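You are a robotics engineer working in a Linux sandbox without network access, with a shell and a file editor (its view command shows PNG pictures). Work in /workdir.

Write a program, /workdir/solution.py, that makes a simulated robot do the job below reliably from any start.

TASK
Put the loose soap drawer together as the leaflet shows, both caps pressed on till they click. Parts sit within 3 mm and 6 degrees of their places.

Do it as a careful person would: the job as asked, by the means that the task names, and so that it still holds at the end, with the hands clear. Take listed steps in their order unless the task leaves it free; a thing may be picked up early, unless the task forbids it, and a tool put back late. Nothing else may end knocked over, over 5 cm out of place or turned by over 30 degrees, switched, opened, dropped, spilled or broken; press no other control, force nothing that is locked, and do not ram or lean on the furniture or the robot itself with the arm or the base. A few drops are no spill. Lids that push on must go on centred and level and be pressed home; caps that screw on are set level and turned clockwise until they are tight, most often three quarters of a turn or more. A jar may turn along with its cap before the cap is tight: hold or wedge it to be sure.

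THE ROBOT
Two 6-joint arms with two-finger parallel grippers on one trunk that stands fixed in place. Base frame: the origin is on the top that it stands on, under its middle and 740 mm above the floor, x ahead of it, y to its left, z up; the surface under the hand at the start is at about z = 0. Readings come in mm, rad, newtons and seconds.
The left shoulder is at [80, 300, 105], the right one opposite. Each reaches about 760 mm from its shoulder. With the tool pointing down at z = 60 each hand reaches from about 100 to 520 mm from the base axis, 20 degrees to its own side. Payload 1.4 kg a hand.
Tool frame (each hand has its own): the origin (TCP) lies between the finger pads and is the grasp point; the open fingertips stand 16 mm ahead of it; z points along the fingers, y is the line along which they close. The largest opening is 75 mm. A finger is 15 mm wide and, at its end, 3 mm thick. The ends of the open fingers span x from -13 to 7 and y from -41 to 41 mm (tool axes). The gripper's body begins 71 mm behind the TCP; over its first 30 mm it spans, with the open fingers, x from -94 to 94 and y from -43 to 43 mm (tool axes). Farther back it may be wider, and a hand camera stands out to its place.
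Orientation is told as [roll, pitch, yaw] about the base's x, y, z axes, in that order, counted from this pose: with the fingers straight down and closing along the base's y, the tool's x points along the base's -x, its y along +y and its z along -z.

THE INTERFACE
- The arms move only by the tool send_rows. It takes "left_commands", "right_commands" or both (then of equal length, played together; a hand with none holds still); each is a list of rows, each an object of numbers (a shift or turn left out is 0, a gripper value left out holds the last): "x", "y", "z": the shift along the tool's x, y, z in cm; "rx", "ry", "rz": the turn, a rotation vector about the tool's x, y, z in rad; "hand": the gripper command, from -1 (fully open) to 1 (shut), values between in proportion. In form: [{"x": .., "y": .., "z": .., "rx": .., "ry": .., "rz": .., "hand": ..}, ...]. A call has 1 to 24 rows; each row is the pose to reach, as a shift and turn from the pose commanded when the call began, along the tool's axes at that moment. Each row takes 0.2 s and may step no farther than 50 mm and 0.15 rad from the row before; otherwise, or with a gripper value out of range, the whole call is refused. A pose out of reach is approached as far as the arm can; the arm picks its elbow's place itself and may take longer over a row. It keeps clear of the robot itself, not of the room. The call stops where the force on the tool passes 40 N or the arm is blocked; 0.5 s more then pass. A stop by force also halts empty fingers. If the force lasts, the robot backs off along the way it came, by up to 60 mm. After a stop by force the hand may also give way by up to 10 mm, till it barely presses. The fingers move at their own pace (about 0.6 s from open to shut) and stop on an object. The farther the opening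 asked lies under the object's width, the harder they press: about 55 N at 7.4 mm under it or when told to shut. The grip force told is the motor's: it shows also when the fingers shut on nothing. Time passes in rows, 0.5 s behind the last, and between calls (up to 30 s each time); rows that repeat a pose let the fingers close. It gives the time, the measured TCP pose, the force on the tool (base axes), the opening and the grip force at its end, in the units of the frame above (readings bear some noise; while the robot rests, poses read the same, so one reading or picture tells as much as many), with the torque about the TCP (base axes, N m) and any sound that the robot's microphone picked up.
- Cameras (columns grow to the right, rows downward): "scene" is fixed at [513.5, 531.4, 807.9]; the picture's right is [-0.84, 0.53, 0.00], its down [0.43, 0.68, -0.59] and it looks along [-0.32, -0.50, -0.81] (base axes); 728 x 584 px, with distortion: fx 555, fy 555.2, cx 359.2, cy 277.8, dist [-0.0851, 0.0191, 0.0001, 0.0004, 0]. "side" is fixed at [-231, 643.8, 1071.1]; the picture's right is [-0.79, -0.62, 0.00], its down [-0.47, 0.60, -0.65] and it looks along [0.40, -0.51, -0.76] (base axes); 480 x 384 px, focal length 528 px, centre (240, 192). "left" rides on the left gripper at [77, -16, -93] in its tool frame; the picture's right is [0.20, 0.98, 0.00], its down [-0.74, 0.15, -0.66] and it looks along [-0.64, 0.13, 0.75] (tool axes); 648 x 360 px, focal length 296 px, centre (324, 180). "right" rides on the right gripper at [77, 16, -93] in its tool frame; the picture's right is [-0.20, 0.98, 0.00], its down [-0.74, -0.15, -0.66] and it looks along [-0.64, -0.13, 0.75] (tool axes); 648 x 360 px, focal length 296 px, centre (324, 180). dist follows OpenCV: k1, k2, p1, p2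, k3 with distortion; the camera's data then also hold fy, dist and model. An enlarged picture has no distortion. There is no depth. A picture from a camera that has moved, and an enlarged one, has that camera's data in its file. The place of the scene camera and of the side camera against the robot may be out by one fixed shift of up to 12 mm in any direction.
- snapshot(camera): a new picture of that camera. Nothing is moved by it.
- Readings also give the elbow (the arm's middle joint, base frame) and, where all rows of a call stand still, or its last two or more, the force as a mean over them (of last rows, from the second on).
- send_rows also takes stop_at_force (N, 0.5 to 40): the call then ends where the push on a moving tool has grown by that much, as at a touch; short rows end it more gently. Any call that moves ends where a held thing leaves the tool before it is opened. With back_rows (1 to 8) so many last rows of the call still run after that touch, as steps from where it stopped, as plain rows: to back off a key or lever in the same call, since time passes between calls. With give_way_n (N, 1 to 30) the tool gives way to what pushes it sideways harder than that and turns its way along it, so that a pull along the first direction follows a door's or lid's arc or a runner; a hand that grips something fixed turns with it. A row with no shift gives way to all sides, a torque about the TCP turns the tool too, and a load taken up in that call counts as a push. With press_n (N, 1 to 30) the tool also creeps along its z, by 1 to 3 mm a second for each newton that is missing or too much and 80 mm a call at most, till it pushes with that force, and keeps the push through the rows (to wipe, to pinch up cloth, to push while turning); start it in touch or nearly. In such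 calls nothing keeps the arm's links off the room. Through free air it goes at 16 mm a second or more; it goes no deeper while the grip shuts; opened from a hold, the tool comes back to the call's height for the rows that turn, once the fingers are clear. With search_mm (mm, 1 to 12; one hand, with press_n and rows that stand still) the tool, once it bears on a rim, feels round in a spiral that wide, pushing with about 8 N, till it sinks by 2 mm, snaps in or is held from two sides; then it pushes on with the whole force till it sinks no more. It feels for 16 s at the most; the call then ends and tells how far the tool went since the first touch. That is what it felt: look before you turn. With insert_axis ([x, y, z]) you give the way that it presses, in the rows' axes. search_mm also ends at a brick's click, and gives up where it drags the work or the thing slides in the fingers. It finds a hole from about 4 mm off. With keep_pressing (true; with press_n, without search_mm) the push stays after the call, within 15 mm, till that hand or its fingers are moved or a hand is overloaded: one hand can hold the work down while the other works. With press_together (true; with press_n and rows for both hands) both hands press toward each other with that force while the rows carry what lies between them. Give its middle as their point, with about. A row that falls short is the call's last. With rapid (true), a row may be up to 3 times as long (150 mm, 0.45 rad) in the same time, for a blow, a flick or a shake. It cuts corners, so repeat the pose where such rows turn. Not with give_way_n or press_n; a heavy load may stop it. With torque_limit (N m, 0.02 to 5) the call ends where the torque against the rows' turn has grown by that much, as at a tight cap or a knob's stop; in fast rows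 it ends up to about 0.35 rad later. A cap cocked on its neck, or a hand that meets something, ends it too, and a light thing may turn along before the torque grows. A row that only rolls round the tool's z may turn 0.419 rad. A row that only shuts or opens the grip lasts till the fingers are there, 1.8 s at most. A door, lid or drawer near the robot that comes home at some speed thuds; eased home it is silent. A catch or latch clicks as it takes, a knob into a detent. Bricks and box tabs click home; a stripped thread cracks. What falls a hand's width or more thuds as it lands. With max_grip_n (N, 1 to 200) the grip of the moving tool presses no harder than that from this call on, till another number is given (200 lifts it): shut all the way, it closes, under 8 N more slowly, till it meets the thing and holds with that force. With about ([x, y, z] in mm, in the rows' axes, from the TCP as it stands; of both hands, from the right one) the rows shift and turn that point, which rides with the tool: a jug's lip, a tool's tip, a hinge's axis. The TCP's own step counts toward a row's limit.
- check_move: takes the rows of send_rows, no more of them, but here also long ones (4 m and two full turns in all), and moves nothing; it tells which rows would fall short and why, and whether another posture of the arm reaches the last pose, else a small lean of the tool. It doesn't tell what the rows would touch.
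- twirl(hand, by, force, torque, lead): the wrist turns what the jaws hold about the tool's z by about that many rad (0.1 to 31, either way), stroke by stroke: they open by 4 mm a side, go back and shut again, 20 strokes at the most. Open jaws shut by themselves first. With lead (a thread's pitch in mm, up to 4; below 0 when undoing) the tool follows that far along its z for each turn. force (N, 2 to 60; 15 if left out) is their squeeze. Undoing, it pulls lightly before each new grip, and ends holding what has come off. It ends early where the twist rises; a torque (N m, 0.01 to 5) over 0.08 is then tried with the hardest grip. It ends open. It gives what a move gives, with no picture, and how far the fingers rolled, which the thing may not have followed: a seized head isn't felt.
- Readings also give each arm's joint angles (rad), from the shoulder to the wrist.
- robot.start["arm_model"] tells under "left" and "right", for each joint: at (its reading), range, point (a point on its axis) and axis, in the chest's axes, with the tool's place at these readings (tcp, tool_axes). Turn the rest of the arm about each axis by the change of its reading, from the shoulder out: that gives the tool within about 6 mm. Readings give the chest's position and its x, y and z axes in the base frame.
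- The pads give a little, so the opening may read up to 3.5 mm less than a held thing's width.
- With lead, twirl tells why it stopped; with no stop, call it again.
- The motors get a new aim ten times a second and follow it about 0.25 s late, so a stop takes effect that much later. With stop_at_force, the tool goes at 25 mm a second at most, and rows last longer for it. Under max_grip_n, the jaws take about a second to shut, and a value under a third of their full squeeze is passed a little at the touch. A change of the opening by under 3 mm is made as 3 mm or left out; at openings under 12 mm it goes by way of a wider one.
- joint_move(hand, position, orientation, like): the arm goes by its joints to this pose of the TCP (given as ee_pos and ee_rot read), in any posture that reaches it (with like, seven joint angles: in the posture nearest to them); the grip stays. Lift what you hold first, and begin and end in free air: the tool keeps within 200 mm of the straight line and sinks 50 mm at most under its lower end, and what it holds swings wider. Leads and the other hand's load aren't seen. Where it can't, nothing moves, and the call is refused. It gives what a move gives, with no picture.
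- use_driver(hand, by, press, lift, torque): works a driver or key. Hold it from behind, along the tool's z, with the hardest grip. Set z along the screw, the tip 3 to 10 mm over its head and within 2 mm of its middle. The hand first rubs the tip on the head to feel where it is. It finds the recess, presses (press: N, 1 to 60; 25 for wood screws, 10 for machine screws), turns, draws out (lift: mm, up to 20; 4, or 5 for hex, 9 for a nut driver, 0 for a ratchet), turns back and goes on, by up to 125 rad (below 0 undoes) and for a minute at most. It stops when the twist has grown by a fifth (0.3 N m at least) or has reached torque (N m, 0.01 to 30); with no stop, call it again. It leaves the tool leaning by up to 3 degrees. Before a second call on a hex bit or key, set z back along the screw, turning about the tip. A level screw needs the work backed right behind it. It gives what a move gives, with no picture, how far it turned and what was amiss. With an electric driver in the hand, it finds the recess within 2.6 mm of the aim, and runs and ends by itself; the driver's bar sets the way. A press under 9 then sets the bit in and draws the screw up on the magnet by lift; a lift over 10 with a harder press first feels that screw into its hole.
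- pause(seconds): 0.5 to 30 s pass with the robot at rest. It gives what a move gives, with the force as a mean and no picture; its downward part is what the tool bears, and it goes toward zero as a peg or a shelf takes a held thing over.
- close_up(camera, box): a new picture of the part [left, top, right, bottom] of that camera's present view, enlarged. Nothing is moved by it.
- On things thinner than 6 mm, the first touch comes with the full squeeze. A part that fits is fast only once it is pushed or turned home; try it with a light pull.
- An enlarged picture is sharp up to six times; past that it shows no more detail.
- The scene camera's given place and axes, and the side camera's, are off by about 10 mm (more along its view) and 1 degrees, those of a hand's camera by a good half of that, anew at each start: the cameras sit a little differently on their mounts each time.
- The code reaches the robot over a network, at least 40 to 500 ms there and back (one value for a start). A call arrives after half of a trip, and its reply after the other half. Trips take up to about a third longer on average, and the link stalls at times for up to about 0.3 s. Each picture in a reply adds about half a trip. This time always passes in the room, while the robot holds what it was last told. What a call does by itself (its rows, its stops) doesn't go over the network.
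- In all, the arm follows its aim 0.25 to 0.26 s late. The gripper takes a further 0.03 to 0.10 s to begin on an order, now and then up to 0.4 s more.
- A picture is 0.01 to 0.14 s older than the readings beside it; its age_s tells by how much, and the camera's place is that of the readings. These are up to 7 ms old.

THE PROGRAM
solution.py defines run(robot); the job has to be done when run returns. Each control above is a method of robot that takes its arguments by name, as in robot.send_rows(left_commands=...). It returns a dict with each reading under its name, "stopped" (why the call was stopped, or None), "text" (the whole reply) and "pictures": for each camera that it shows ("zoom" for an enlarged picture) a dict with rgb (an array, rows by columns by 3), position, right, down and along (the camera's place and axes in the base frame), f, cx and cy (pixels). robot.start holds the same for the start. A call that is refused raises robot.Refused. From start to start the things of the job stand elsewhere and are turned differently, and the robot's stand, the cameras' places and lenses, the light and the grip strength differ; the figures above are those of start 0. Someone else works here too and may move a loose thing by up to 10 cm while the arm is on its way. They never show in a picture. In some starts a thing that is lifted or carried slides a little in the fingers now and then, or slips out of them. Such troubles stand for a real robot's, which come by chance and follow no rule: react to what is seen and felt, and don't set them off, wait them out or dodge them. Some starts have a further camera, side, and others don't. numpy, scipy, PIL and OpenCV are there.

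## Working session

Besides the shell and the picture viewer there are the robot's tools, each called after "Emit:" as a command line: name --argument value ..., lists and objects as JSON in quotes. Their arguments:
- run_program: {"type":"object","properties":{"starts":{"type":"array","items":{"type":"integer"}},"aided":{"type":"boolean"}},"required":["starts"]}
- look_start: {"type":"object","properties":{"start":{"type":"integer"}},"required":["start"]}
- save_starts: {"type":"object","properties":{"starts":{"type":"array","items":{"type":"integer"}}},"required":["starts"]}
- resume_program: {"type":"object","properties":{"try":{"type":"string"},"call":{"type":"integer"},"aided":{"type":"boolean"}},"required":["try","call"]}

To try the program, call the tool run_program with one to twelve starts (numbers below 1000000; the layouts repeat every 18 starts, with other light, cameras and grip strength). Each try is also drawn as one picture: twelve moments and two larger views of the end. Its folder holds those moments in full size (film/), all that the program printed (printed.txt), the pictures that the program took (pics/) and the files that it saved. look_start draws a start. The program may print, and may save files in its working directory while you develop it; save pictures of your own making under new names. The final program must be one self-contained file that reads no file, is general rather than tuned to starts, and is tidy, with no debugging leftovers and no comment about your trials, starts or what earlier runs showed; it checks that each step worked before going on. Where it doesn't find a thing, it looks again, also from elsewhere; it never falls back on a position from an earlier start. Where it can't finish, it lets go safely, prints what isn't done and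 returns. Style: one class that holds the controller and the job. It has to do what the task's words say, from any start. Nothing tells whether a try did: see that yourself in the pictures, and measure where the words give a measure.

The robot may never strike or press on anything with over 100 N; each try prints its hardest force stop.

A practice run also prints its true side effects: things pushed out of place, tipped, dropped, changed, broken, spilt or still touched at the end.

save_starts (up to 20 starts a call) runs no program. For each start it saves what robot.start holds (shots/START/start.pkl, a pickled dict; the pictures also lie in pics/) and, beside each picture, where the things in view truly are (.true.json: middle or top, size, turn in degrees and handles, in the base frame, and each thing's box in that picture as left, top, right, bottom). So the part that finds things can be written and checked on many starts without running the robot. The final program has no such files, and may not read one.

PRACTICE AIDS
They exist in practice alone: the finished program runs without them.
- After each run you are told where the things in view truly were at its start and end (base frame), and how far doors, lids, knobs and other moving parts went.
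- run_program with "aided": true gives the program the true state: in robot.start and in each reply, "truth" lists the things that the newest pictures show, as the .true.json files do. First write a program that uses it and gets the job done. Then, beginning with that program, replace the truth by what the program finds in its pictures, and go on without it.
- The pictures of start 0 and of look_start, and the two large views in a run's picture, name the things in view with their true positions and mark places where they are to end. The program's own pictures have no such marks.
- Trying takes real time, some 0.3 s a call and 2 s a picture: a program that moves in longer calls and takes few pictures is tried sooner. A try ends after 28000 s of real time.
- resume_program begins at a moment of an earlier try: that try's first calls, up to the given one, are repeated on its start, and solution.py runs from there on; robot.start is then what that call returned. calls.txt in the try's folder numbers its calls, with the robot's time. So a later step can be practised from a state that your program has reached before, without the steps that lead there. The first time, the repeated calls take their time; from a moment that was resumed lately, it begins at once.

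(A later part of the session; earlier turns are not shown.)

```bash
cd /workdir && cat src/g_core.py src/h_find.py
```

```text
# ---------------------------------------------------------------- the controller and the job

FRICTION = np.array([0.7, 2.5, 1.2, 6.8, 7.5, 8.2]) / 1000      # how far each joint trails its aim
PARKED = np.array([0.0, -0.25, 1.4, 1.45, 0.0, 0.0])
TOUR = [(420, 240), (330, 40), (400, -170), (190, -170), (230, 330)]
OUTSIDE = body("outside", shape("", pair(-300, 900, 520, 900, 0, 900, y=0) + pair(-300, 270, 430, 900, 250, 900, y=0)
                                + [box(-400, -190, -900, 900, 0, 900)]), pose())
BERTH = shape("", [rod(0, 0, 66, -105, 330)])       # what the robot keeps free round the foot of an arm
LOW_AIR = body("low air", shape("", [box(110, 700, -700, 700, 0, 75)]), pose())
FAR_SIDE = body("far side", shape("", [box(450, 700, -700, 700, 0, 320)]), pose())


class Setback(Exception):
    """A step did not work out; the job looks again and tries anew."""


class SoapDrawerJob:
    def __init__(self, robot):
        self.robot, self.reply, self.pictures = robot, robot.start, robot.start["pictures"]
        self.parts = kit_parts()
        self.arms = [self.new_arm(hand) for hand in ("left", "right")]
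        for arm, other in (self.arms, self.arms[::-1]):
            arm.neighbour = [body("berth", BERTH, other.base), *arm_bodies(other, PARKED, WIDEST)]
        self.fixed = {name: body(name, None, camera_pose(picture), spread(13, 1.6))
                      for name, picture in self.pictures.items() if name in ("scene", "side")}
        self.gains = {name: np.ones(3, np.float32) for name in self.pictures}
        self.world = {name: body(name, SHAPES[name], pose()) for name in ("table", "mast")}
        self.seated, self.clicks = set(), 0

    def new_arm(self, hand):
        start = self.robot.start
        points = np.array(start["arm_model"][hand]["point"])
        nominal = Record(base=pose(np.r_[points[0, :2], points[1, 2]] + start["chest position"]),
                         offsets=np.zeros(6), soft=False)
        joints = joints_for(nominal, self.read_tool(hand))
        arm = Record(hand=hand, nominal=nominal, first=joints, joints=joints, width=start[f"{hand}_width"],
                     seen_mount=inverse(self.read_tool(hand)) @ camera_pose(self.pictures[hand]),
                     errors=np.zeros(len(ARM_DOUBT)), sightings=[], slip=pose(), held=None,
                     lead=np.zeros(6), moves=0)
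        calibrate(arm)
        return arm

    # ------------------------------------------------------------ state

    def read_tool(self, hand):
        roll, pitch, yaw = self.reply[f"{hand}_ee_rot"]
        return pose(self.reply[f"{hand}_ee_pos"], turn(yaw * EZ) @ turn(pitch * EY) @ turn(roll * EX) @ DOWN)

    def tool(self, arm):
        """The tool's true pose: by the calibrated arm, and by what its camera last saw nearby."""
        return arm.slip @ tool_at(arm, arm.joints)

    def other(self, arm):
        return self.arms[arm is self.arms[0]]

    def holder(self, item):
        return next((arm for arm in self.arms if arm.held and arm.held.item is item), None)

    def scene(self, but=None):
        return [thing for name, thing in self.world.items() if name != but]

    def missing(self):
        return [item for item in self.parts if item.name not in self.world]

    def loose(self):
        return [item for item in self.parts if item.name not in self.seated]

    def in_drawer(self, item):
        if item.name not in self.world:
            return False
        place = apply(inverse(self.world["drawer"].pose), self.middle(self.world[item.name])[None])
        return (np.abs(place) < HOLLOW + 30 * EZ).all()

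    def bodies(self, arm):
        return gripper_bodies(arm.hand, self.tool(arm), arm.width) + arm_bodies(arm, arm.joints, arm.width)[4:]

    @staticmethod
    def load(arm):
        return placed(inverse(arm.held.hold), arm.held.item.balls) if arm.held else NO_LOAD

    def obstacles(self, arm):
        """What an arm has to keep clear of, with the space where things may be that are not yet found."""
        unknown = [LOW_AIR] * bool(self.missing()) + [FAR_SIDE] * ("leaflet" not in self.world)
        return self.scene(arm.held and arm.held.item.name) + [OUTSIDE] + unknown + self.bodies(self.other(arm))

    # ------------------------------------------------------------ moving

    def note(self, reply):
        """Takes in the readings of a reply."""
        self.reply = reply
        self.clicks += any(sound in str(reply.get("heard")) for sound in ("snap", "click"))
        for arm in self.arms:
            joints = joints_for(arm.nominal, self.read_tool(arm.hand))
            arm.joints, arm.width = np.where(np.isnan(joints), arm.joints, joints), reply[f"{arm.hand}_width"]
            if arm.held:
                self.world[arm.held.item.name].pose = self.tool(arm) @ inverse(arm.held.hold)

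    def send(self, arm, way, opening=None, touching=False, **options):
        """Plays joint readings, one to a row, each joint led by what its friction takes. Tells whether it was stopped.

        Rows count from the arm's aim, which is not told: it is taken to lie ahead of the readings by the lead.
        What free moves fall short by corrects that guess, the less the more of them there have been."""
        way, aims, base = np.vstack([way] + [way[-1]] * 3), [], tool_at(arm.nominal, arm.joints + arm.lead)
        lead, arm.lead = arm.lead, np.zeros(6)
        for joints, step in zip(way, np.diff(way, axis=0, prepend=[arm.joints])):
            lead = np.clip(lead + 6 * step, -FRICTION, FRICTION)
            aims.append(tool_at(arm.nominal, joints + lead))
        for first in range(0, len(aims), 24):
            moves = inverse(base) @ np.array(aims[first:first + 24])
            rows = [dict(zip(("x", "y", "z", "rx", "ry", "rz"), np.r_[move[:3, 3] / 10, turn_vector(move)].tolist()))
                    for move in moves]
            if opening is not None:
                rows[0]["hand"] = float(np.clip(1 - 2 * opening / WIDEST, -1, 1))
            try:
                self.note(self.robot.send_rows(**{f"{arm.hand}_commands": rows}, **options))
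            except self.robot.Refused as refusal:
                raise Setback(f"a move was refused: {refusal}") from None
            base = base @ moves[-1]
            if self.reply["stopped"]:
                arm.moves = 0
                break
        else:
            arm.moves += 1
            learned = 0.1 if touching else max(1 / arm.moves, 0.25)
            arm.lead = lead + (1 - learned) * np.clip(way[-1] - arm.joints, -0.025, 0.025)
        self.carry(arm)
        return bool(self.reply["stopped"])

    def carry(self, arm):
        """Moves a held part along with the hand, and notices when it is gone."""
        if arm.held:
            item, width = arm.held.item, arm.held.width
            self.world[item.name].pose = self.tool(arm) @ inverse(arm.held.hold)
            if arm.width < max(width - 6, 0.3 * width) or "left the" in (self.reply["stopped"] or ""):
                arm.held = None
                self.forget(item)
                raise Setback(f"the {item.name} has slipped from the {arm.hand} hand")

    def way_to(self, arm, goal, opening=None):
        """A free way to the goal's joint angles, or None. The other arm makes room if it can."""
        other, width, load = self.other(arm), max(arm.width, opening or 0), self.load(arm)
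        yielding = goal is not PARKED and not other.held
        if yielding and clearance(arm_balls(arm, goal, width, load), self.bodies(other), 50) < 45:
            self.park(other)
        way = route(arm, goal, width, load, self.obstacles(arm))
        if way is None and yielding:
            self.park(other)
            way = route(arm, goal, width, load, self.obstacles(arm))
        return way

    def travel(self, arm, goal, opening=None, way=None):
        """Goes through free air to the goal's joint angles."""
        if not leeway(goal) > 0:
            raise Setback(f"the {arm.hand} arm cannot reach")
        for _ in range(2):
            way = self.way_to(arm, goal, opening) if way is None else way
            if way is None:
                raise Setback(f"the {arm.hand} arm has no free way")
            arm.slip, arm.moves = pose(), 0
            if self.send(arm, paced(arm, np.vstack([arm.joints, way])), opening):
                raise Setback(f"the {arm.hand} arm was stopped on its way: {self.reply['stopped']}")
            if self.miss(arm, tool_at(arm, goal)) < 12:
                return
            way = None
        raise Setback(f"the {arm.hand} arm fell short")

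    def park(self, arm):
        if np.abs(arm.joints - PARKED).max() > 0.1:
            self.travel(arm, PARKED)

    def glide(self, arm, goal, pace=10.0, start=None, **options):
        """Goes straight to a true tool pose, by so many millimetres a row. Tells whether it was stopped."""
        here = self.tool(arm) if start is None else start
        step = step_to(here, goal)
        count = int(max(np.linalg.norm(step[:3]) / pace, np.linalg.norm(step[3:]) / 0.08)) + 1
        way = joints_for(arm, inverse(arm.slip) @ nudged(here, np.linspace(0, 1, count + 1)[1:, None] * step))
        if np.isnan(way).any():
            raise Setback(f"the {arm.hand} arm cannot reach")
        return self.send(arm, way, **options)

    def miss(self, arm, goal):
        """How far the tool is from a pose, in millimetres at its tip and a hand's width from there."""
        step = step_to(self.tool(arm), goal)
        return max(np.linalg.norm(step[:3]), 80 * np.linalg.norm(step[3:]))

    def settle(self, arm, goal, within):
        """Friction lets the tool come to rest a little off, and differently each time: tries until it is close."""
        for lap in range(5):
            if self.miss(arm, goal) < within * (1 + 0.15 * lap):
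                break
            if self.glide(arm, goal):
                raise Setback(f"the {arm.hand} hand has met something")

    def back_off(self, arm, shift, **options):
        """Shifts the tool as far along a line as the arm reaches."""
        goals = shifted(self.tool(arm), np.outer([1, 0.85, 0.7, 0.55, 0.4, 0.2], shift))
        able = leeway(joints_for(arm, inverse(arm.slip) @ goals)) > 0.01
        if able.any():
            self.glide(arm, goals[able.argmax()], **options)

    def set_fingers(self, arm, opening):
        self.send(arm, [arm.joints], opening, True)

    # ------------------------------------------------------------ looking

    def lens(self, name, joints=None):
        """A camera's whole view as it is now, or with its arm at other joint angles, but for the picture."""
        arm = next((arm for arm in self.arms if arm.hand == name), None)
        arms = [thing for each in self.arms if each is not arm for thing in self.bodies(each)]
        if arm is None:
            return view(self.pictures[name], self.gains[name], Record(**vars(self.fixed[name]), arm=None), arms)
        joints = arm.joints if joints is None else joints
        camera = expected_camera(arm, joints)
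        camera.pose, camera.joints, camera.arm = arm.slip @ camera.pose, joints, arm
        riders = gripper_bodies(name, inverse(arm.mount), arm.width)[:3]
        return view(self.pictures[name], self.gains[name], camera, arms + arm_bodies(arm, joints, 0)[4:7], riders)

    def shoot(self, lens, point=None, radius=0.0):
        """A new view through a lens: its whole picture, or a ball about a point enlarged."""
        middle, half = lens.size / 2, lens.size / 2
        if point is not None:
            middle, depth = project(lens, point)
            half = lens.size * np.clip(radius * lens.f / depth / lens.size[1], 1 / 12, 1 / 2)
            middle = np.clip(middle, half, lens.size - half)
        corners = np.r_[middle - half, middle + half].round().astype(int).tolist()
        picture = self.robot.close_up(camera=lens.camera.name, box=corners)["pictures"]["zoom"]
        return view(picture, self.gains[lens.camera.name], lens.camera, lens.arms, lens.riders)

    def shows(self, lens, points, but=None):
        """The share of the points that a lens has in sight."""
        pixel, depth = project(lens, points)
        hit = cast(self.scene(but) + blockers(lens), lens.camera.pose[:3, 3], pixel_rays(lens, pixel))[0]
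        return np.mean(in_frame(lens, pixel, 8) & (depth > 30) & (hit > depth - 4))

    def landmarks(self):
        return [thing for name, thing in self.world.items() if name in ("drawer", "board", "clips") or name in self.seated]

    def anchor(self, seen):
        """Finds a view's camera against the drawer and its board. Tells whether that worked."""
        camera, marks, found = seen.camera, self.landmarks(), []
        start, doubt = camera.pose, camera.doubt
        for wide in (False, True)[int(np.trace(doubt[3:, 3:]) > np.radians(1.0) ** 2):]:
            camera.pose, camera.doubt = start, doubt
            if wide:
                camera.doubt = doubt + spread(2.5, 0.5)
                search([seen], camera, marks, self.scene())
                camera.doubt = doubt / 6 + ARM_PLAY
            fit([seen], marks, self.scene())
            found.append(dict(vars(camera), score=camera.score - 0.02 * len(found)))
            if camera.score > 0.82:
                break
        vars(camera).update(max(found, key=lambda state: state["score"]))
        if camera.count < 60 or camera.score < 0.55:
            camera.pose, camera.doubt = start, doubt
            return False
        camera.doubt = 3 * camera.left
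        return True

    def glance(self, arm):
        """A hand's whole view, which also adds to the calibration of its arm."""
        seen = self.shoot(self.lens(arm.hand))
        camera = seen.camera
        if self.anchor(seen) and camera.count > 150:
            arm.sightings.append((camera.joints, camera.pose, camera.left))
            calibrate(arm)
            arm.slip = pose()
        self.follow(camera)
        return seen

    def follow(self, camera):
        """Takes a hand's pose from where its camera has been found."""
        if camera.arm:
            camera.arm.slip = camera.pose @ inverse(tool_at(camera.arm, camera.joints) @ camera.arm.mount)

    def look_from(self, arm, points, near, far, judge=None, but=None, steep=(0.6, 1.45), opening=None):
        """Brings a hand's camera to where it sees the points. The judge adds a cost for each place."""
        target, others = points.mean(0), self.bodies(self.other(arm))
        joints, eyes = vantages(arm, target, near, far, steep)
        hidden = np.mean([cast(self.scene(but) + others, point, eyes - point)[0] < 1 for point in points], axis=0)
        cost = 0.2 * np.abs(joints - arm.joints).sum(1) + 0.1 / leeway(joints) + 5 * hidden + (judge(eyes) if judge else 0)
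        obstacles, width, choices = self.obstacles(arm), max(arm.width, opening or 0), []
        for index in np.argsort(cost)[:min(300, (hidden < 0.9).sum())]:
            if (clearance(arm_balls(arm, joints[index], width), others, 47) > 46
                    and room_for(arm, joints[index][None], width, obstacles, 26)[0] > 25):
                share = self.shows(self.lens(arm.hand, joints[index]), points, but)
                choices += [(cost[index] + 5 * (1 - share - hidden[index]), index)] * bool(share)
            if len(choices) > 7:
                break
        for _, index in sorted(choices)[:3]:
            way = self.way_to(arm, joints[index], opening)
            if way is not None:
                self.travel(arm, joints[index], opening, way)
                return True
        return False

    # ------------------------------------------------------------ getting the bearings

    def tour(self, arm):
        """Whole views of spots all over the top. The first ones also show how the hand's camera sits."""
        side, views = np.sign(arm.base[1, 3]), []

        def judge(eyes):
            apart = [np.linalg.norm(eyes - seen.camera.pose[:3, 3], axis=1) for seen in views]
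            return np.maximum(60 - side * eyes[:, 1], 0) / 35 - eyes[:, 2] / 200 - np.min(apart + [150 + 0 * eyes[:, 0]], 0) / 100

        self.park(self.other(arm))
        for index, (x, y) in enumerate(TOUR):
            if self.look_from(arm, np.array([[x, side * y, 20.0]]), 280, 450, judge, opening=WIDEST * (index < 2)):
                views.append(self.shoot(self.lens(arm.hand)))
            if index == 1:
                self.find_mount(arm, views)
        return views

    def find_mount(self, arm, views):
        """Finds how a hand's camera sits, by the open fingers in its pictures."""
        along = np.r_[arm.mount[:3, 2], 0, 0, 0]
        camera = body(arm.hand, None, arm.mount, spread(4.5, 0.55) + 8 ** 2 * np.outer(along, along))
        fingers = gripper_bodies(arm.hand, pose(), arm.width)
        own = [Record(**{**vars(seen), "camera": camera, "arms": [], "riders": []}) for seen in views]
        own.append(view(self.pictures[arm.hand], self.gains[arm.hand], camera))
        search(own, camera, fingers[:2], fingers[:3])
        camera.doubt = spread(2.5, 0.5)
        fit(own, fingers[:2], fingers[:3], 4)
        if camera.score < 0.35:
            raise Setback(f"the {arm.hand} camera does not see its fingers")
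        arm.seen_mount = camera.pose
        calibrate(arm)
        for seen in views:
            seen.riders = gripper_bodies(arm.hand, inverse(arm.mount), arm.width)[:3]
            seen.camera.pose = tool_at(arm, seen.camera.joints) @ arm.mount

    def get_bearings(self, views):
        """Finds the drawer, and against it the cameras of the views and both arms."""
        frame = locate_board(views)
        for slack in (spread(5, 1.2), spread(3, 0.8), spread(2, 0.6)):
            self.world.update({name: body(name, SHAPES[name], frame) for name in ("drawer", "board", "clips")})
            for arm in self.arms:
                found = []
                for seen in [seen for seen in views if seen.camera.arm is arm]:
                    expected = expected_camera(arm, seen.camera.joints)
                    seen.camera.pose, seen.camera.doubt = expected.pose, expected.doubt + slack
                    if self.anchor(seen):
                        found.append((seen.camera.joints, seen.camera.pose, seen.camera.left))
                arm.sightings = found
                calibrate(arm)
            if min(len(arm.sightings) for arm in self.arms) < 2:
                raise Setback("the hands' cameras do not find the drawer")
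            frame = self.recentre(views) @ frame
        self.world.update({name: body(name, SHAPES[name], frame) for name in ("drawer", "board", "clips")})
        for seen in views:
            seen.camera.pose = expected_camera(seen.camera.arm, seen.camera.joints).pose
            seen.camera.doubt = 2 * ARM_PLAY
            self.anchor(seen)

    def recentre(self, views):
        """Shifts and turns all that was found, so that the hands began where they were read."""
        found = np.array([tool_at(arm, arm.first)[:3, 3] for arm in self.arms])
        read = np.array([tool_at(arm.nominal, arm.first)[:3, 3] for arm in self.arms])
        swing = turn(EZ * np.cross(unit(found[0] - found[1]), unit(read[0] - read[1])))
        move = pose((read.mean(0) - swing @ found.mean(0)) * [1, 1, 0], swing)
        for arm in self.arms:
            arm.sightings = [(joints, move @ frame, left) for joints, frame, left in arm.sightings]
            calibrate(arm)
        return move

    def survey(self):
        """Looks over the whole top and finds the drawer, the leaflet and the parts."""
        views = [seen for arm in self.arms for seen in self.tour(arm)]
        self.park(self.arms[1])
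        self.get_bearings(views)
        for name in list(self.fixed):
            seen = self.shoot(self.lens(name))
            if self.anchor(seen):
                self.fixed[name] = body(name, None, seen.camera.pose, seen.camera.doubt + spread(0.5, 0.03))
                views.append(seen)
            else:
                del self.fixed[name]
        for name in self.gains:
            mine = [seen for seen in views if seen.camera.name == name]
            self.gains[name] = self.gains[name] * (gains := white_balance(mine, self.scene()))
            for seen in mine:
                seen.rgb = seen.rgb * gains
        self.world["leaflet"] = locate_leaflet(views, self.scene(), self.world["drawer"].pose)
        self.attempt(self.find_parts, views)
    # ------------------------------------------------------------ finding the parts

    def forget(self, item):
        item.last, item.views, item.clicked = self.middle(self.world.pop(item.name)), None, False
        self.seated.discard(item.name)

    @staticmethod
    def middle(thing):
        return apply(thing.pose, thing.form.middle[None])[0]

    def find_parts(self, views):
        """Finds the missing parts, with more views of the least seen places as long as it takes."""
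        for lap in range(8):
            for item in sorted(self.missing(), key=lambda item: -item.form.radius):
                frames = locate(views, item.form, self.scene())
                if len(frames):
                    thing = identify(item, views, self.scene(), frames)
                    if thing.score > 0.5 and thing.count > 40:
                        self.world[item.name] = thing
            if not self.missing():
                return
            views += self.look_about(views, self.missing()[lap % len(self.missing())].last, lap)
        raise Setback("not found: " + ", ".join(item.name for item in self.missing()))

    def look_about(self, views, last, lap):
        """Two views of spots that the views so far show least, first those near where a part was last."""
        drawer = self.world["drawer"].pose
        spots = CHANCE.uniform([120, -450, 100], [580, 450, 100], (1500, 3))
        local = apply(inverse(drawer), spots)
        spots[:, 2] = np.where((np.abs(local[:, :2]) < [90, 70]).all(1), 30, 20)
        free = clearance(np.c_[spots, 0 * spots[:, :1]][:, None], self.scene(), 5) > 4
        spots, local = spots[free], local[free]
        away = np.maximum(np.abs(local[:, :2]) - [140, 330], 0) if last is None else spots[:, :2] - last[:2]
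        fresh = []
        for _ in range(2):
            count = np.zeros(len(spots))
            for seen in views + fresh:
                pixel, depth = project(seen, spots)
                hit = cast(self.scene() + blockers(seen), seen.camera.pose[:3, 3], pixel_rays(seen, pixel))[0]
                count += in_frame(seen, pixel) & (hit > depth) & (depth > 30)
            cost = np.minimum(count, 3) + np.linalg.norm(away, axis=1) / (40 + 50 * lap) + CHANCE.random(len(spots))
            spot = spots[cost.argmin()]
            arm = self.arms[int(spot[1] + CHANCE.normal() * 120 < 0)]
            if not self.other(arm).held:
                self.park(self.other(arm))
            if not arm.held and self.look_from(arm, spot[None], 200, 380, lambda eyes: CHANCE.random(len(eyes)), opening=0):
                fresh.append(self.glance(arm))
        return fresh

    def review(self, views, but):
        """Forgets the loose parts that are no longer where they were."""
        for item in self.parts:
            thing = self.world.get(item.name)
            if thing and item is not but and item.name not in self.seated and not self.holder(item):
                if contradicted(views, thing, self.scene(item.name)):
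                    trial = body(item.name, item.form, thing.pose, spread(1.5, 2))
                    fit(frozen(views), [trial], self.scene())
                    if trial.score < 0.35 or item.form.colour in HUES:
                        self.forget(item)

    def inspect(self, item):
        """Looks closely at a loose part, from new sides until its pose and its way round are clear."""
        views, ways = [], []
        for lap in range(5):
            thing, known = self.world[item.name], self.scene(item.name)
            middle = self.middle(thing)
            points = middle + 0.6 * (CHANCE.choice(apply(thing.pose, item.balls[:, :3]), 5) - middle)
            near = 110 + 1.1 * item.form.radius

            def judge(eyes):
                sight = unit(eyes - middle)
                alike = np.max([sight @ way for way in ways] + [0.4 + 0 * sight[:, 0]], axis=0)
                return 4 * alike + 1.5 * sight[:, 2] + np.linalg.norm(eyes - middle, axis=1) / 200

            for arm in sorted(self.arms, key=lambda arm: np.linalg.norm(arm.base[:3, 3] - middle) * CHANCE.uniform(1, 1.2 + lap)):
                if self.look_from(arm, points, near, near + 130, judge, item.name, opening=0):
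                    whole = self.glance(arm)
                    views.append(self.shoot(whole, middle, item.form.radius + 12))
                    ways.append(unit(whole.camera.pose[:3, 3] - middle))
                    self.review([whole], item)
                    break
            if len(views) < 2:
                continue
            frames = np.concatenate([thing.pose[None], locate(views, item.form, known)[:3]])
            found = identify(item, views, known, frames)
            if contradicted(views, found, known) or (found.score < 0.45 and len(views) > 2):
                break
            self.world[item.name] = found
            if found.score > 0.55 and (found.lead > 12 or lap == 4):
                item.views = views
                return
        self.forget(item)
        raise Setback(f"the {item.name} is not as it seemed")

    def measure(self, item, views, doubt, marks):
        """Fits a part and the cameras to the views, and brings the hands' poses and the hold up to date."""
        thing, arm = self.world[item.name], self.holder(item)
        start, cameras = thing.pose, [(seen.camera, seen.camera.pose) for seen in views]
        thing.benefit = SHADE
        for wide in (0, 1, 2.5) if arm else (0, 1):
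            thing.pose, thing.doubt = start, unspun(doubt, item, start)
            for camera, frame in cameras:
                camera.pose = frame
            if wide:
                thing.doubt = unspun(doubt + spread(4 * wide, 6 * wide), item, start)
                search(views, thing, [thing], self.scene())
                thing.doubt = unspun(doubt + spread(1, 2), item, thing.pose)
            fit(views, [thing] + marks, self.scene())
            thing.doubt = None
            if thing.count > 30 and thing.score > (0.5 if wide else 0.62):
                break
        else:
            thing.pose = start
            raise Setback(f"the {item.name} is not seen where it should be")
        for camera, _ in cameras:
            self.follow(camera)
        if arm:
            arm.held.hold = inverse(thing.pose) @ self.tool(arm)
        return np.linalg.norm(apply(thing.pose, item.balls[:, :3]) - apply(start, item.balls[:, :3]), axis=1).max()

    def close_views(self, item, names, most=2):
        """Enlarged views of where a part goes in, by those of the cameras that show it best."""
        thing, lenses = self.world[item.name], [self.lens(name) for name in names]
        sites = apply(thing.pose, item.sites + 8 * EZ)
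        points, views = apply(thing.pose, item.balls[:, :3]), []
        radius = 36 if len(sites) > 1 else max(item.form.radius + 14, 30)
        if np.ptp(sites, axis=0).max() < 60:
            sites, radius, most = sites.mean(0, keepdims=True), radius + np.linalg.norm(sites[0] - sites[-1]) / 4, most + 1
        for site in sites:
            near = points[np.linalg.norm(points - site, axis=1) < radius]
            shares = [self.shows(lens, near, item.name) for lens in lenses]
            ranks = np.argsort([-share * (1.0 if lens.camera.arm else 0.6) for share, lens in zip(shares, lenses)])
            views += [self.shoot(lenses[index], site, radius) for index in ranks[:most] if shares[index] > 0.2]
        return views
```

```bash
cd /workdir && cat src/c_vision.py src/e_search.py
```

```text
# ---------------------------------------------------------------- pictures

HUES = {"purple": (0.58, 0.39, 0.80), "blue": (0.20, 0.42, 0.75), "pink": (0.80, 0.47, 0.58),
        "teal": (0.18, 0.58, 0.58), "red": (0.78, 0.16, 0.16), "green": (0.30, 0.58, 0.27),
        "wood": (0.78, 0.60, 0.42)}
SHADE = 0.25        # what an edge counts for where its colours cannot be relied on
CHROMA = np.array([[1.0, -0.5, -0.5], [0.0, 0.866, -0.866]], np.float32)


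def likeness(rgb, colour):
    """From 0 to 1: how well pixels match a colour."""
    red, green, blue = rgb[..., 0], rgb[..., 1], rgb[..., 2]
    bright = np.maximum(np.maximum(red, green), blue)
    if colour == "black":
        return np.clip(1.4 - bright / 100, 0, 1)
    u, v = (red - (green + blue) / 2) / (bright + 12), 0.866 * (green - blue) / (bright + 12)
    if colour == "grey":
        return 1 - likeness(rgb, "wood")
    if colour == "white":
        return np.clip(bright / 200, 0, 1.2) * np.clip(1.5 - 3.5 * np.hypot(u, v), 0, 1)
    hue = CHROMA @ HUES[colour] / max(HUES[colour])
    strength = float(np.linalg.norm(hue))
    cos, sin = (hue / strength).tolist()
    match = (u * cos + v * sin - 1.6 * np.abs(v * cos - u * sin)) / strength
    return np.clip(2.2 * match - (0.75 if colour == "blue" else 0.4), 0, 1)


def body(name, form, frame, doubt=None):
    """A shape or camera at a pose. With a doubt (a covariance), a fit may move it.
    Its benefit is what an edge counts for although the colours do not match."""
    return Record(name=name, form=form, pose=frame, doubt=doubt, benefit=0.03)


def unspun(doubt, item, frame):
    """The doubt about a part's pose, without the spin of a round one about its own axis."""
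    keep = np.eye(6)
    keep[3:, 3:] -= 0.999 * np.outer(frame[:3, 2], frame[:3, 2]) * item.round
    return keep @ doubt @ keep


def camera_pose(picture):
    axes = np.c_[picture["right"], picture["down"], picture["along"]]
    u, _, v = np.linalg.svd(axes)
    return pose(picture["position"], u @ v)


def view(picture, gains, camera, arms=(), riders=()):
    """A picture, with the bodies of the arms as they stood; riders are given in the camera's frame."""
    rgb = cv2.GaussianBlur(np.asarray(picture["rgb"], np.float32), (0, 0), 0.7) * gains
    return Record(rgb=rgb, camera=camera, f=picture["f"], size=np.array(rgb.shape[1::-1]),
                  centre=np.array([picture["cx"], picture["cy"]]) - 0.5, arms=list(arms), riders=list(riders))


def blockers(seen):
    return seen.arms + [body(rider.name, rider.form, seen.camera.pose @ rider.pose) for rider in seen.riders]


def project(seen, points):
    local = (points - seen.camera.pose[:3, 3]) @ seen.camera.pose[:3, :3]
    depth = np.maximum(local[..., 2], 1.0)
    return local[..., :2] / depth[..., None] * seen.f + seen.centre, depth


def pixel_rays(seen, pixels):
    return np.c_[(pixels - seen.centre) / seen.f, np.ones(len(pixels))] @ seen.camera.pose[:3, :3].T


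def in_frame(seen, pixels, rim=3):
    return ((pixels >= rim) & (pixels <= seen.size - 1 - rim)).all(-1)


def cast(bodies, origin, rays, shrink=0.0):
    """Depth and index of the first body on each ray."""
    depth, which = np.full(len(rays), np.inf), np.full(len(rays), -1)
    ways = unit(rays)
    for index, thing in enumerate(bodies):
        axes = thing.pose[:3, :3]
        middle = axes @ thing.form.middle + thing.pose[:3, 3] - origin
        reach = middle @ middle - thing.form.radius ** 2
        near = np.flatnonzero(ways @ middle > (np.sqrt(reach) if reach > 0 else -np.inf))
        if len(near):
            hit = ray_depths(thing.form.solids, (origin - thing.pose[:3, 3]) @ axes, rays[near] @ axes, shrink)
            closer = hit < depth[near]
            depth[near[closer]], which[near[closer]] = hit[closer], index
    return depth, which


def outline(seen, thing, scene, pitch=9.0, most=450):
    """Samples of the thing's edges that the view shows, with their places and normals in the picture."""
    form, axes, eye = thing.form, thing.pose[:3, :3], seen.camera.pose[:3, 3]
    pixel, depth = project(seen, apply(thing.pose, form.edges[:, :3]))
    index = np.flatnonzero((depth > 25) & in_frame(seen, pixel, -60))
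    share = 1.5 * seen.f / depth[index] / pitch
    share *= np.clip(60 / (form.radius * seen.f / depth[index]), 1, 3)
    share *= min(1.0, 2 * most / max(np.minimum(share, 1).sum(), 1))
    index = index[form.lot[index] < share]
    if len(index) < 3:
        return Record(index=index)
    point, tangent, side1, side2 = np.split(form.edges[index, :12], 4, axis=1)
    bevel = form.edges[index, 12:]
    sight = unit((eye - thing.pose[:3, 3]) @ axes - point)
    facing1, facing2 = (side1 * sight).sum(1), (side2 * sight).sum(1)
    flank, both = ~side1.any(1), side1 + side2
    out = unit(np.cross(tangent, sight))
    out *= np.where((out * both).sum(1, keepdims=True) < 0, -1, 1)
    rim = flank | ((facing1 * facing2 < 0) & ~form.hollow[index])
    point = point + bevel * (np.where(rim[:, None], out, unit(both)) - both)
    out[flank] *= np.sign(bevel[flank])
    world = apply(thing.pose, point)
    pixel, depth = project(seen, world)
    along = project(seen, world + 0.1 * tangent @ axes.T)[0] - pixel
    normal = unit(along)[:, ::-1] * [1, -1]
    normal *= np.sign(((project(seen, world + 0.1 * out @ axes.T)[0] - pixel) * normal).sum(1, keepdims=True) + 1e-12)
    keep = (rim | (np.minimum(facing1, facing2) > np.where(form.mark[index], 0.2, 0.06))) & in_frame(seen, pixel)
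    keep &= np.linalg.norm(along, axis=1) > 0.02 * seen.f / depth
    keep, scene = np.flatnonzero(keep), scene + blockers(seen)
    keep = keep[cast(scene, eye, pixel_rays(seen, pixel[keep]), 0.12)[0] > depth[keep] - 1.0]
    beyond = cast(scene, eye, pixel_rays(seen, pixel[keep] + 3 * normal[keep]))[1]
    alike = np.array([other.form.colour == form.colour for other in scene] + [False])
    return Record(seen=seen, thing=thing, index=index[keep], point=point[keep], pixel=pixel[keep],
                  normal=normal[keep], depth=depth[keep], rim=rim[keep], free=rim[keep] & ~alike[beyond],
                  soft=np.where(rim[keep], 0.0, 0.4 * np.abs(bevel[keep, 0])))


def profiles(line, reach):
    """Edge strength across each sample, from -reach to reach pixels."""
    steps = np.arange(-reach - 3, reach + 4, dtype=np.float32)
    across = (line.pixel[:, None] + steps[:, None] * line.normal[:, None]).astype(np.float32)
    tangent = (line.normal[:, None, ::-1] * [1, -1]).astype(np.float32)
    rgb = sum(cv2.remap(line.seen.rgb, across + k * tangent, None, cv2.INTER_LINEAR, borderMode=cv2.BORDER_REPLICATE)
              for k in (-2.0, 0.0, 2.0)) / 3
    change = np.linalg.norm(rgb[:, 4:-2] - rgb[:, 2:-4], axis=2)
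    strength = change ** 2 / (change ** 2 + 9.0 ** 2)
    like = likeness(rgb, line.thing.form.colour)
    inside, outside = like[:, :-6], like[:, 6:]
    if line.thing.form.colour in HUES:
        gate = np.where(line.free[:, None], np.clip(2 * (inside - outside), line.thing.benefit, 1),
                        np.clip(np.minimum(inside, outside), line.thing.benefit, 0.6))
    else:
        gate = np.where(line.free[:, None], np.clip(0.45 + 3.5 * (inside - outside), 0.15, 1), 0.6)
    return change, strength * gate


def find_peaks(line, reach, count=4):
    """Adds the likeliest edge crossings of each sample to the outline."""
    change, score = profiles(line, reach)
    before, here, after = change[:, :-2], change[:, 1:-1], change[:, 2:]
    score = score[:, 1:-1] * ((here > before) & (here >= after))
    steps = np.arange(1 - reach, reach)
    best = np.argsort(-score * np.exp(-0.7 * (steps / reach) ** 2), axis=1)[:, :count]
    exact = steps + np.clip((before - after) / np.minimum(2 * (before + after - 2 * here), -1e-6), -0.5, 0.5)
    line.offsets = np.take_along_axis(exact, best, 1)
    line.weights = np.take_along_axis(score, best, 1)


def sensitivity(line):
    """The samples' offsets along their normals, and how these change with a step of thing and camera."""
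    seen = line.seen
    world = apply(line.thing.pose, line.point)
    pixel, depth = project(seen, world)
    lean = ((pixel - seen.centre) * line.normal).sum(1)
    rate = np.c_[line.normal * seen.f, -lean] / depth[:, None] @ seen.camera.pose[:3, :3].T
    rates = [(mover, sign * np.c_[rate, np.cross(world - mover.pose[:3, 3], rate)])
             for mover, sign in ((line.thing, 1), (seen.camera, -1)) if mover.doubt is not None]
    return ((pixel - line.pixel) * line.normal).sum(1), rates


def match(line, offset, blur):
    """Each sample's distance to its edge in the picture, and how sure that match is."""
    miss = line.offsets - offset[:, None]
    weight = line.weights * np.exp(-0.5 * (miss / blur[:, None]) ** 2)
    total = weight.sum(1)
    return (weight * miss).sum(1) / (total + 1e-9), total / (total + 0.2)


def noise(line):
    return np.hypot(0.6, (0.12 + line.soft) * line.seen.f / line.depth)


def fit(views, things, scene, rounds=3):
    """Moves the doubtful things and cameras until the things' edges lie on those in the views.

    Each mover gets its remaining covariance as .left, each thing and camera its share of matched
    samples as .score and their number as .count."""
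    movers = list({id(m): m for m in [v.camera for v in views] + things if m.doubt is not None}.values())
    slots = {id(m): slice(6 * i, 6 * i + 6) for i, m in enumerate(movers)}
    priors = [(m.pose.copy(), np.linalg.inv(m.doubt)) for m in movers]
    for mover in movers:
        mover.left = mover.doubt
    lines = []
    for lap in range(rounds if movers else 0):
        lines = [outline(seen, thing, scene) for seen in views for thing in things
                 if thing.doubt is not None or seen.camera.doubt is not None]
        lines = [line for line in lines if len(line.index) > 2]
        for line in lines:
            line.floor = noise(line)
            line.blur = np.sqrt(sum(((rate @ (4 * m.left * (lap > 0) + m.doubt * 0.08 ** lap)) * rate).sum(1)
                                    for m, rate in sensitivity(line)[1]))
            find_peaks(line, int(np.clip(2.2 * np.percentile(line.blur, 80) + 3, 4, 60)))
        for sweep in range(7):
            normal, pull = np.zeros((6 * len(movers),) * 2), np.zeros(6 * len(movers))
            for mover, (start, firm) in zip(movers, priors):
                normal[slots[id(mover)], slots[id(mover)]] = firm
                pull[slots[id(mover)]] = firm @ step_to(mover.pose, start)
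            for line in lines:
                offset, rates = sensitivity(line)
                blur = np.hypot(1.5 * line.floor, line.blur * 0.72 ** sweep)
                miss, sure = match(line, offset, blur)
                weight = 0.25 * sure / (line.floor ** 2 + 0.1 * blur ** 2)
                for mover, rate in rates:
                    pull[slots[id(mover)]] += rate.T @ (weight * miss)
                    for other, other_rate in rates:
                        normal[slots[id(mover)], slots[id(other)]] += rate.T @ (weight[:, None] * other_rate)
            covariance = np.linalg.inv(normal)
            step = covariance @ pull
            for mover in movers:
                mover.pose = nudged(mover.pose, step[slots[id(mover)]])
                mover.left = covariance[slots[id(mover)], slots[id(mover)]]
    for item in things + [seen.camera for seen in views]:
        found = [agreement(line) for line in lines if line.thing is item or line.seen.camera is item]
        item.count = sum(len(f) for f in found)
        item.score = sum(f.sum() for f in found) / max(item.count, 1)
    return lines


def agreement(line):
    return match(line, sensitivity(line)[0], 1.5 * noise(line))[1] * 1.25


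def search(views, mover, things, scene):
    """Tries steps of the mover all over its doubt and takes the one that puts most samples on edges."""
    lines = [outline(seen, thing, scene, most=200) for seen in views for thing in things
             if mover is thing or mover is seen.camera]
    lines, root = [line for line in lines if len(line.index) > 2], np.linalg.cholesky(mover.doubt)
    if not lines:
        return
    for line in lines:
        line.rate = next(rate for owner, rate in sensitivity(line)[1] if owner is mover) @ root
        line.span = np.linalg.norm(line.rate, axis=1).mean()
        line.reach = int(min(3 * line.span, 120)) + 3
        line.table = profiles(line, line.reach)[1].astype(np.float32)
    rates = np.vstack([line.rate / line.span for line in lines])
    _, gain, axes = np.linalg.svd(rates / np.sqrt(len(rates)), full_matrices=False)
    steps = CHANCE.normal(size=(7000, 6)) * 1.2
    for width in (0.2, 0.14, 0.1, 0.06, 0.03):
        total = -0.004 * len(rates) * (steps ** 2).sum(1)
        for line in lines:
            size = 2 * int(width * line.span / 2 + 0.5) + 1
            table = cv2.blur(cv2.dilate(line.table, np.ones((1, size))), (size, 1))
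            at = np.clip(steps @ line.rate.T + line.reach + 0.5, 0, 2 * line.reach).astype(int)
            total += table.ravel()[at + np.arange(len(table)) * table.shape[1]].sum(1)
        best = steps[np.argsort(-total)[:40]]
        scatter = CHANCE.normal(size=(40, 40, 6)) * np.minimum(0.4 * width / gain, 0.5) @ axes
        steps = np.vstack([best, (best[:, None] + scatter).reshape(-1, 6)])
    mover.pose = nudged(mover.pose, root @ best[0])
# ---------------------------------------------------------------- finding things by their colour

COARSE = 2
BOARD_TOP = 12.0
WORKPLACE = np.array([[20.0, -540.0, 0.0], [660.0, 540.0, 90.0]])
HOLLOW = np.array([92.0, 72.0, 60.0])       # the drawer's inside, from its origin
MISTAKEN = {"red": "pink", "pink": "red", "blue": "purple", "green": "teal"}


def skin(form, count=150):
    """Patches of a shape's bulk: places and outward normals as long as the patches' areas."""
    pitch = np.sqrt(sum(2 * (s.high - s.low) @ np.roll(s.high - s.low, 1) for s in form.bulk) / count)
    rows = []
    for solid in form.bulk:
        size, middle = solid.high - solid.low, (solid.high + solid.low) / 2
        for axis, side in np.ndindex(3, 2):
            across, out = [other for other in range(3) if other != axis], (2 * side - 1) * np.eye(3)[axis]
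            cells = np.maximum((size[across] / pitch).round(), 2).astype(int)
            points = np.tile(middle + out * size / 2, (cells.prod(), 1))
            points[:, across] = solid.low[across] + (np.indices(cells).reshape(2, -1).T + 0.5) / cells * size[across]
            for _ in range(12):
                points -= out * np.maximum(gaps([solid], points), 0)[:, None]
            points = points[gaps([solid], points) < 0.5]
            normals = np.tile(out, (len(points), 1))
            if solid.kind == "rod" and axis < 2:
                normals = unit((points - middle) * [1, 1, 0]) * np.pi / 4
            rows.append(np.c_[points, normals * (size[across] / cells).prod()])
    return np.vstack(rows)


def coarse_rays(seen):
    """A view in coarse pixels: their colours and their rays."""
    width, height = seen.size // COARSE
    rgb = cv2.resize(seen.rgb[:height * COARSE, :width * COARSE], (width, height), interpolation=cv2.INTER_AREA)
    return rgb, pixel_rays(seen, (np.indices((height, width))[::-1].reshape(2, -1).T + 0.5) * COARSE - 0.5)


def backdrop(seen, scene):
    """For each coarse pixel, the depth and the index of the first body of the scene."""
    shape_ = tuple(seen.size[::-1] // COARSE)
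    rays = coarse_rays(seen)[1].reshape(shape_ + (3,))[::2, ::2]
    layers = cast(scene, seen.camera.pose[:3, 3], rays.reshape(-1, 3))
    return [layer.reshape(rays.shape[:2]).repeat(2, 0).repeat(2, 1)[:shape_[0], :shape_[1]] for layer in layers]


def grown(mask, size):
    return cv2.dilate(mask.astype(np.uint8), np.ones((size, size))) > 0


def white_balance(views, scene):
    """Gains for a camera's colours that make the drawer and its board neutral."""
    found = [np.ones((1, 3))]
    for seen in views:
        bodies = scene + blockers(seen)
        neutral = np.array([thing.name in ("drawer", "board") for thing in bodies] + [False])[backdrop(seen, bodies)[1]]
        rgb = coarse_rays(seen)[0][~grown(~neutral, 5)]
        found.append(rgb[(rgb.max(1) < 245) & (rgb.min(1) > 50)])
    rgb = np.vstack(found)
    return (1 / np.median(rgb / rgb.mean(1, keepdims=True), axis=0)).astype(np.float32)


def evidence(seen, colour, known):
    """A coarse map of a view: how far it sees, and how much each spot speaks for a new thing of a colour."""
    rgb, rays = coarse_rays(seen)
    scene = known + blockers(seen)
    depth, which = backdrop(seen, scene)
    behind = np.array([thing.form.colour for thing in scene] + ["white"])[which]
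    if colour == "white":
        board = behind == "grey"
        bright = rgb.mean(-1)
        level = np.percentile(bright[board], 75) if board.sum() > 400 else 0.8 * np.median(bright)
        value = np.clip(3.0 * (bright / level - 1.08), 0, 1) * np.clip(2.0 - 6 * np.ptp(rgb, axis=-1) / (bright + 10), 0, 1)
    else:
        value = likeness(rgb, colour)
    printed = np.array([thing.name == "leaflet" for thing in scene] + [False])[which]
    mixed = grown((behind == colour) | (behind == MISTAKEN.get(colour, "")) | printed, 5) & bool(known)
    value = np.where(mixed, np.minimum(value - 0.4, -0.02), value - 0.4)
    depth = cv2.erode(np.minimum(depth, 1e5).astype(np.float32), np.ones((3, 3)))
    return Record(seen=seen, rays=rays, value=value.astype(np.float32), depth=depth + 10,
                  bare=(which < 0) | (behind == "wood"))


def read_off(chart, points):
    """The map's values at points, and how large it shows them."""
    eye = chart.seen.camera.pose.astype(np.float32)
    x, y, depth = np.moveaxis((points - eye[:3, 3]) @ eye[:3, :3], -1, 0)
    scale = np.float32(chart.seen.f / COARSE) / np.maximum(depth, 30)
    (left, top), (height, width) = ((chart.seen.centre + 0.5) / COARSE).tolist(), chart.value.shape
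    column, row = (x * scale + left).astype(np.int32), (y * scale + top).astype(np.int32)
    shown = (column > 0) & (column < width) & (row > 0) & (row < height) & (depth > 30)
    at = (row * width + column) * shown
    size = (shown & (depth < chart.depth.ravel()[at])) * (300 / np.maximum(depth, 30)) ** 2
    return chart.value.ravel()[at] * size, size


def cover(charts, patches, frames):
    """For each pose: the area of the patches that the views show, weighted by the evidence, and unweighted."""
    points, back = apply(frames, patches[:, :3]).astype(np.float32), inverse(frames)
    gain, area = np.zeros(frames.shape[:-2]), np.zeros(frames.shape[:-2])
    for chart in charts:
        sight = unit(apply(back, chart.seen.camera.pose[None, :3, 3])[..., 0, :] - patches[:, :3].mean(0))
        facing = np.maximum(sight @ patches[:, 3:].T, 0)
        value, size = read_off(chart, points)
        gain, area = gain + (facing * value).sum(-1), area + (facing * size).sum(-1)
    return gain, area


def evolve(seeds, judge, middle, scatter, laps=14):
    """For each seed, the best pose found by varying it, with turns about a point of its own."""
    frames = (seeds @ pose(middle))[:, None].repeat(3, 1)
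    scores, rows = judge(frames @ pose(-middle)), np.arange(len(seeds))[:, None]
    for lap in range(laps):
        steps = CHANCE.normal(size=(len(seeds), 36, 6)) * np.asarray(scatter)[..., None, :] * 0.84 ** lap
        young = nudged(frames.repeat(12, 1), steps * (CHANCE.random(steps.shape) < 0.6))
        frames, scores = np.concatenate([frames, young], 1), np.c_[scores, judge(young @ pose(-middle))]
        best = np.argsort(-scores, axis=1)[:, :3]
        frames, scores = frames[rows, best], scores[rows, best]
    order = np.argsort(-scores[:, 0])
    return frames[order, 0] @ pose(-middle), scores[order, 0]


def upright(places, yaws):
    return pose(places, turn(np.multiply.outer(yaws, EZ)))


def stand(judge, form, origin, low, high, swing):
    """The best pose of an upright thing, between bounds that are counted from an origin."""
    def bounded(frames):
        places = (inverse(origin) @ frames)[..., :2, 3]
        return np.where(((places > low[:2]) & (places < high[:2])).all(-1), judge(frames), -np.inf)

    seeds = origin @ upright(CHANCE.uniform(low, high, (1500, 3)), CHANCE.uniform(-swing, swing, 1500))
    return evolve(seeds[np.argsort(-judge(seeds))[:6]], bounded, form.middle, [20, 20, 0, 0, 0, 0.06])[0][0]


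def locate_board(views):
    """The drawer's pose, by the grey board on the wooden top."""
    charts, form = [evidence(seen, "grey", []) for seen in views], SHAPES["board"]
    top = skin(form, 200)
    top = top[top[:, 5] > 0]
    ring = np.array([(x, y, -BOARD_TOP) for x in np.linspace(-170, 150, 6) for y in (-360, 360)]
                    + [(-175, y, -BOARD_TOP) for y in np.linspace(-330, 330, 12)])
    ring = np.c_[ring, np.tile(top[0, 3:], (len(ring), 1))]
    return stand(lambda at: cover(charts, top, at)[0] - cover(charts, ring, at)[0], form,
                 pose(), [200, -280, BOARD_TOP], [520, 280, BOARD_TOP], 0.6)


def locate_leaflet(views, known, drawer):
    """The leaflet stands behind the board."""
    charts, form = [evidence(seen, "white", known) for seen in views], SHAPES["leaflet"]
    for chart in charts:
        chart.value = np.minimum(likeness(coarse_rays(chart.seen)[0], "white") - np.float32(0.55), chart.bare)
    patches, found = skin(form, 300), []
    frame = stand(lambda at: cover(charts, patches, at)[0], form,
                  drawer, [205, -250, -BOARD_TOP], [380, 250, -BOARD_TOP], 0.15)
    for reach in (10, 20, 35):
        leaflet = body("leaflet", form, frame, spread([reach, reach, 0.5], [0.2, 0.2, 1 + reach / 5]))
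        search(frozen(views), leaflet, [leaflet], known + [leaflet])
        leaflet.doubt = spread([4, 4, 0.2], [0.1, 0.1, 1])
        found.append((merit(fit(frozen(views), [leaflet], known + [leaflet]), leaflet), leaflet.pose))
    return body("leaflet", form, max(found, key=lambda each: each[0])[1])


def distinct(frames, form, most, apart, angle):
    """Indices of the first poses whose bulk differs from that of all before them."""
    size = (form.high - form.low) ** 2
    middles, masses = apply(frames, form.middle[None])[:, 0], frames[:, :3, :3] * size @ np.swapaxes(frames[:, :3, :3], 1, 2)
    marks = np.c_[middles / apart, masses.reshape(-1, 9) / (np.ptp(size) * angle), frames[:, 2, 2] ** 2 / 0.7]
    kept, free = [], np.ones(len(frames), bool)
    while free.any() and len(kept) < most:
        kept.append(int(free.argmax()))
        free &= np.linalg.norm(marks - marks[kept[-1]], axis=1) > 1
    return kept


def locate(views, form, known):
    """Distinct poses of a loose part that cover most of its colour in the views, the best first."""
    charts = [evidence(seen, form.colour, known) for seen in views]
    spots = [np.zeros((0, 3))]
    for chart in charts:
        rays, eye = chart.rays[chart.value.ravel() > 0.1], chart.seen.camera.pose[:3, 3]
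        rays = CHANCE.permutation(rays[rays[:, 2] < -0.05])[:500, None]
        heights = CHANCE.uniform(*WORKPLACE[:, 2], (len(rays), 12, 1))
        spots.append((eye + rays * (heights - eye[2]) / rays[..., 2:]).reshape(-1, 3))
    spots = np.vstack(spots)
    spots = spots[((spots >= WORKPLACE[0]) & (spots <= WORKPLACE[1])).all(1)].astype(np.float32)
    votes = sum(np.sign(value) * np.minimum(np.abs(value), 0.5) for value, _ in (read_off(chart, spots) for chart in charts))
    spots, votes = spots[votes > 0.05], votes[votes > 0.05].astype(float) ** 2
    if len(spots) < 3:
        return np.zeros((0, 4, 4))
    count = 2000
    faces = turn(np.pi / 2 * np.array([0 * EX, 0 * EX, 0 * EX, EX, -EX, EY, -EY, 2 * EX]))
    lean = turn(CHANCE.normal(size=(count, 3)) * (CHANCE.random((count, 1)) < 0.15) * 0.6)
    frames = upright(spots[CHANCE.choice(len(spots), count, p=votes / votes.sum())], CHANCE.uniform(-np.pi, np.pi, count))
    frames = frames @ pose(rotation=lean @ CHANCE.choice(faces, count)) @ pose(-form.middle)
    patches = skin(form)
    area = np.linalg.norm(patches[:, 3:], axis=1).sum()

    def foot(at):
        return apply(at, patches[:, :3])[..., 2].min(-1)

    def judge(at):
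        low = foot(at)
        return cover(charts, patches, at)[0] - 0.004 * area * (np.maximum(low - 20, 0) + np.maximum(-low, 0))

    frames = shifted(frames, EZ * (np.clip(foot(frames), 0, 60) - foot(frames))[:, None])
    frames = frames[np.argsort(-judge(frames))]
    seeds = frames[distinct(frames, form, 10, form.radius + 10, 0.9)]
    scatter = np.r_[[2 + form.radius / 8] * 3, [0.22] * 3]
    frames = evolve(seeds, judge, form.middle, scatter * [1, 1, 1, 0, 0, 1], 8)[0]
    frames, scores = evolve(frames[:7], judge, form.middle, 0.7 * scatter)
    frames = frames[(scores > 0.25 * scores[0]) & (scores > 0.04 * cover(charts, patches, frames)[1]) & (scores > 0.005 * area)]
    return frames[distinct(frames, form, 5, 5, 0.2)]


def contradicted(views, thing, known):
    """Whether the views show much of the place of a thing without its colour."""
    patches = skin(thing.form)
    gain, area = cover([evidence(seen, thing.form.colour, known) for seen in views], patches, thing.pose[None])
    return area[0] > 0.15 * np.linalg.norm(patches[:, 3:], axis=1).sum() and gain[0] < -0.22 * area[0]


def frozen(views):
    """The views with cameras that a fit leaves alone."""
    return [Record(**{**vars(seen), "camera": Record(pose=seen.camera.pose, doubt=None, arm=None)}) for seen in views]


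def merit(lines, thing):
    """How much the samples of a thing's outline speak for its pose."""
    return sum((agreement(line) - 0.45).sum() for line in lines if line.thing is thing)


def levelled(form, frame):
    """The nearest pose with a face level, and by how much it is turned."""
    axis = frame[:3, :3] @ np.round(frame[2, :3] / np.abs(frame[2, :3]).max() * 0.5001)
    lean = unit(np.cross(axis, EZ)) * np.arccos(min(unit(axis)[2], 1))
    return nudged(frame @ pose(form.middle), np.r_[0, 0, 0, lean]) @ pose(-form.middle), np.linalg.norm(lean)


def identify(item, views, known, frames):
    """The part at the best of the poses, or of their lookalikes, with its edges fitted to the views.

    Its .lead tells by how much it beats the other lookalikes."""
    form, drawer = item.form, next(thing for thing in known if thing.name == "drawer")

    def fitted(frame, doubt):
        thing = body(item.name, form, frame, unspun(doubt, item, frame))
        place = np.abs(apply(inverse(drawer.pose) @ frame, form.middle[None])[0])
        if (place < HOLLOW).all() or (place > SHAPES["board"].high)[:2].any():
            thing.benefit = SHADE
        thing.merit = merit(fit(frozen(views), [thing], known + [thing]), thing)
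        thing.merit += 3 * max(thing.pose[2, 2], 0) ** 8 + 3 * np.exp(-(levelled(form, thing.pose)[1] / 0.1) ** 2)
        return thing

    def ranked(things):
        return sorted(things, key=lambda thing: -thing.merit)

    found = ranked(fitted(frame, spread(3, 6)) for frame in frames)
    found = ranked(found + [fitted(levelled(form, thing.pose)[0], spread(3, [1, 1, 5])) for thing in found[:2]])
    frames = np.array([thing.pose for thing in found if thing.merit >= found[0].merit - 0.4 * found[0].count])
    families = [ranked(fitted(frame @ flip, spread(1.5, 3)) for flip in item.lookalikes)
                for frame in frames[distinct(frames, form, 3, 5, 0.2)]]
    best, *rest = max(families, key=lambda family: family[0].merit)
    best.lead, best.doubt = best.merit - rest[0].merit if rest else np.inf, None
    return best
```

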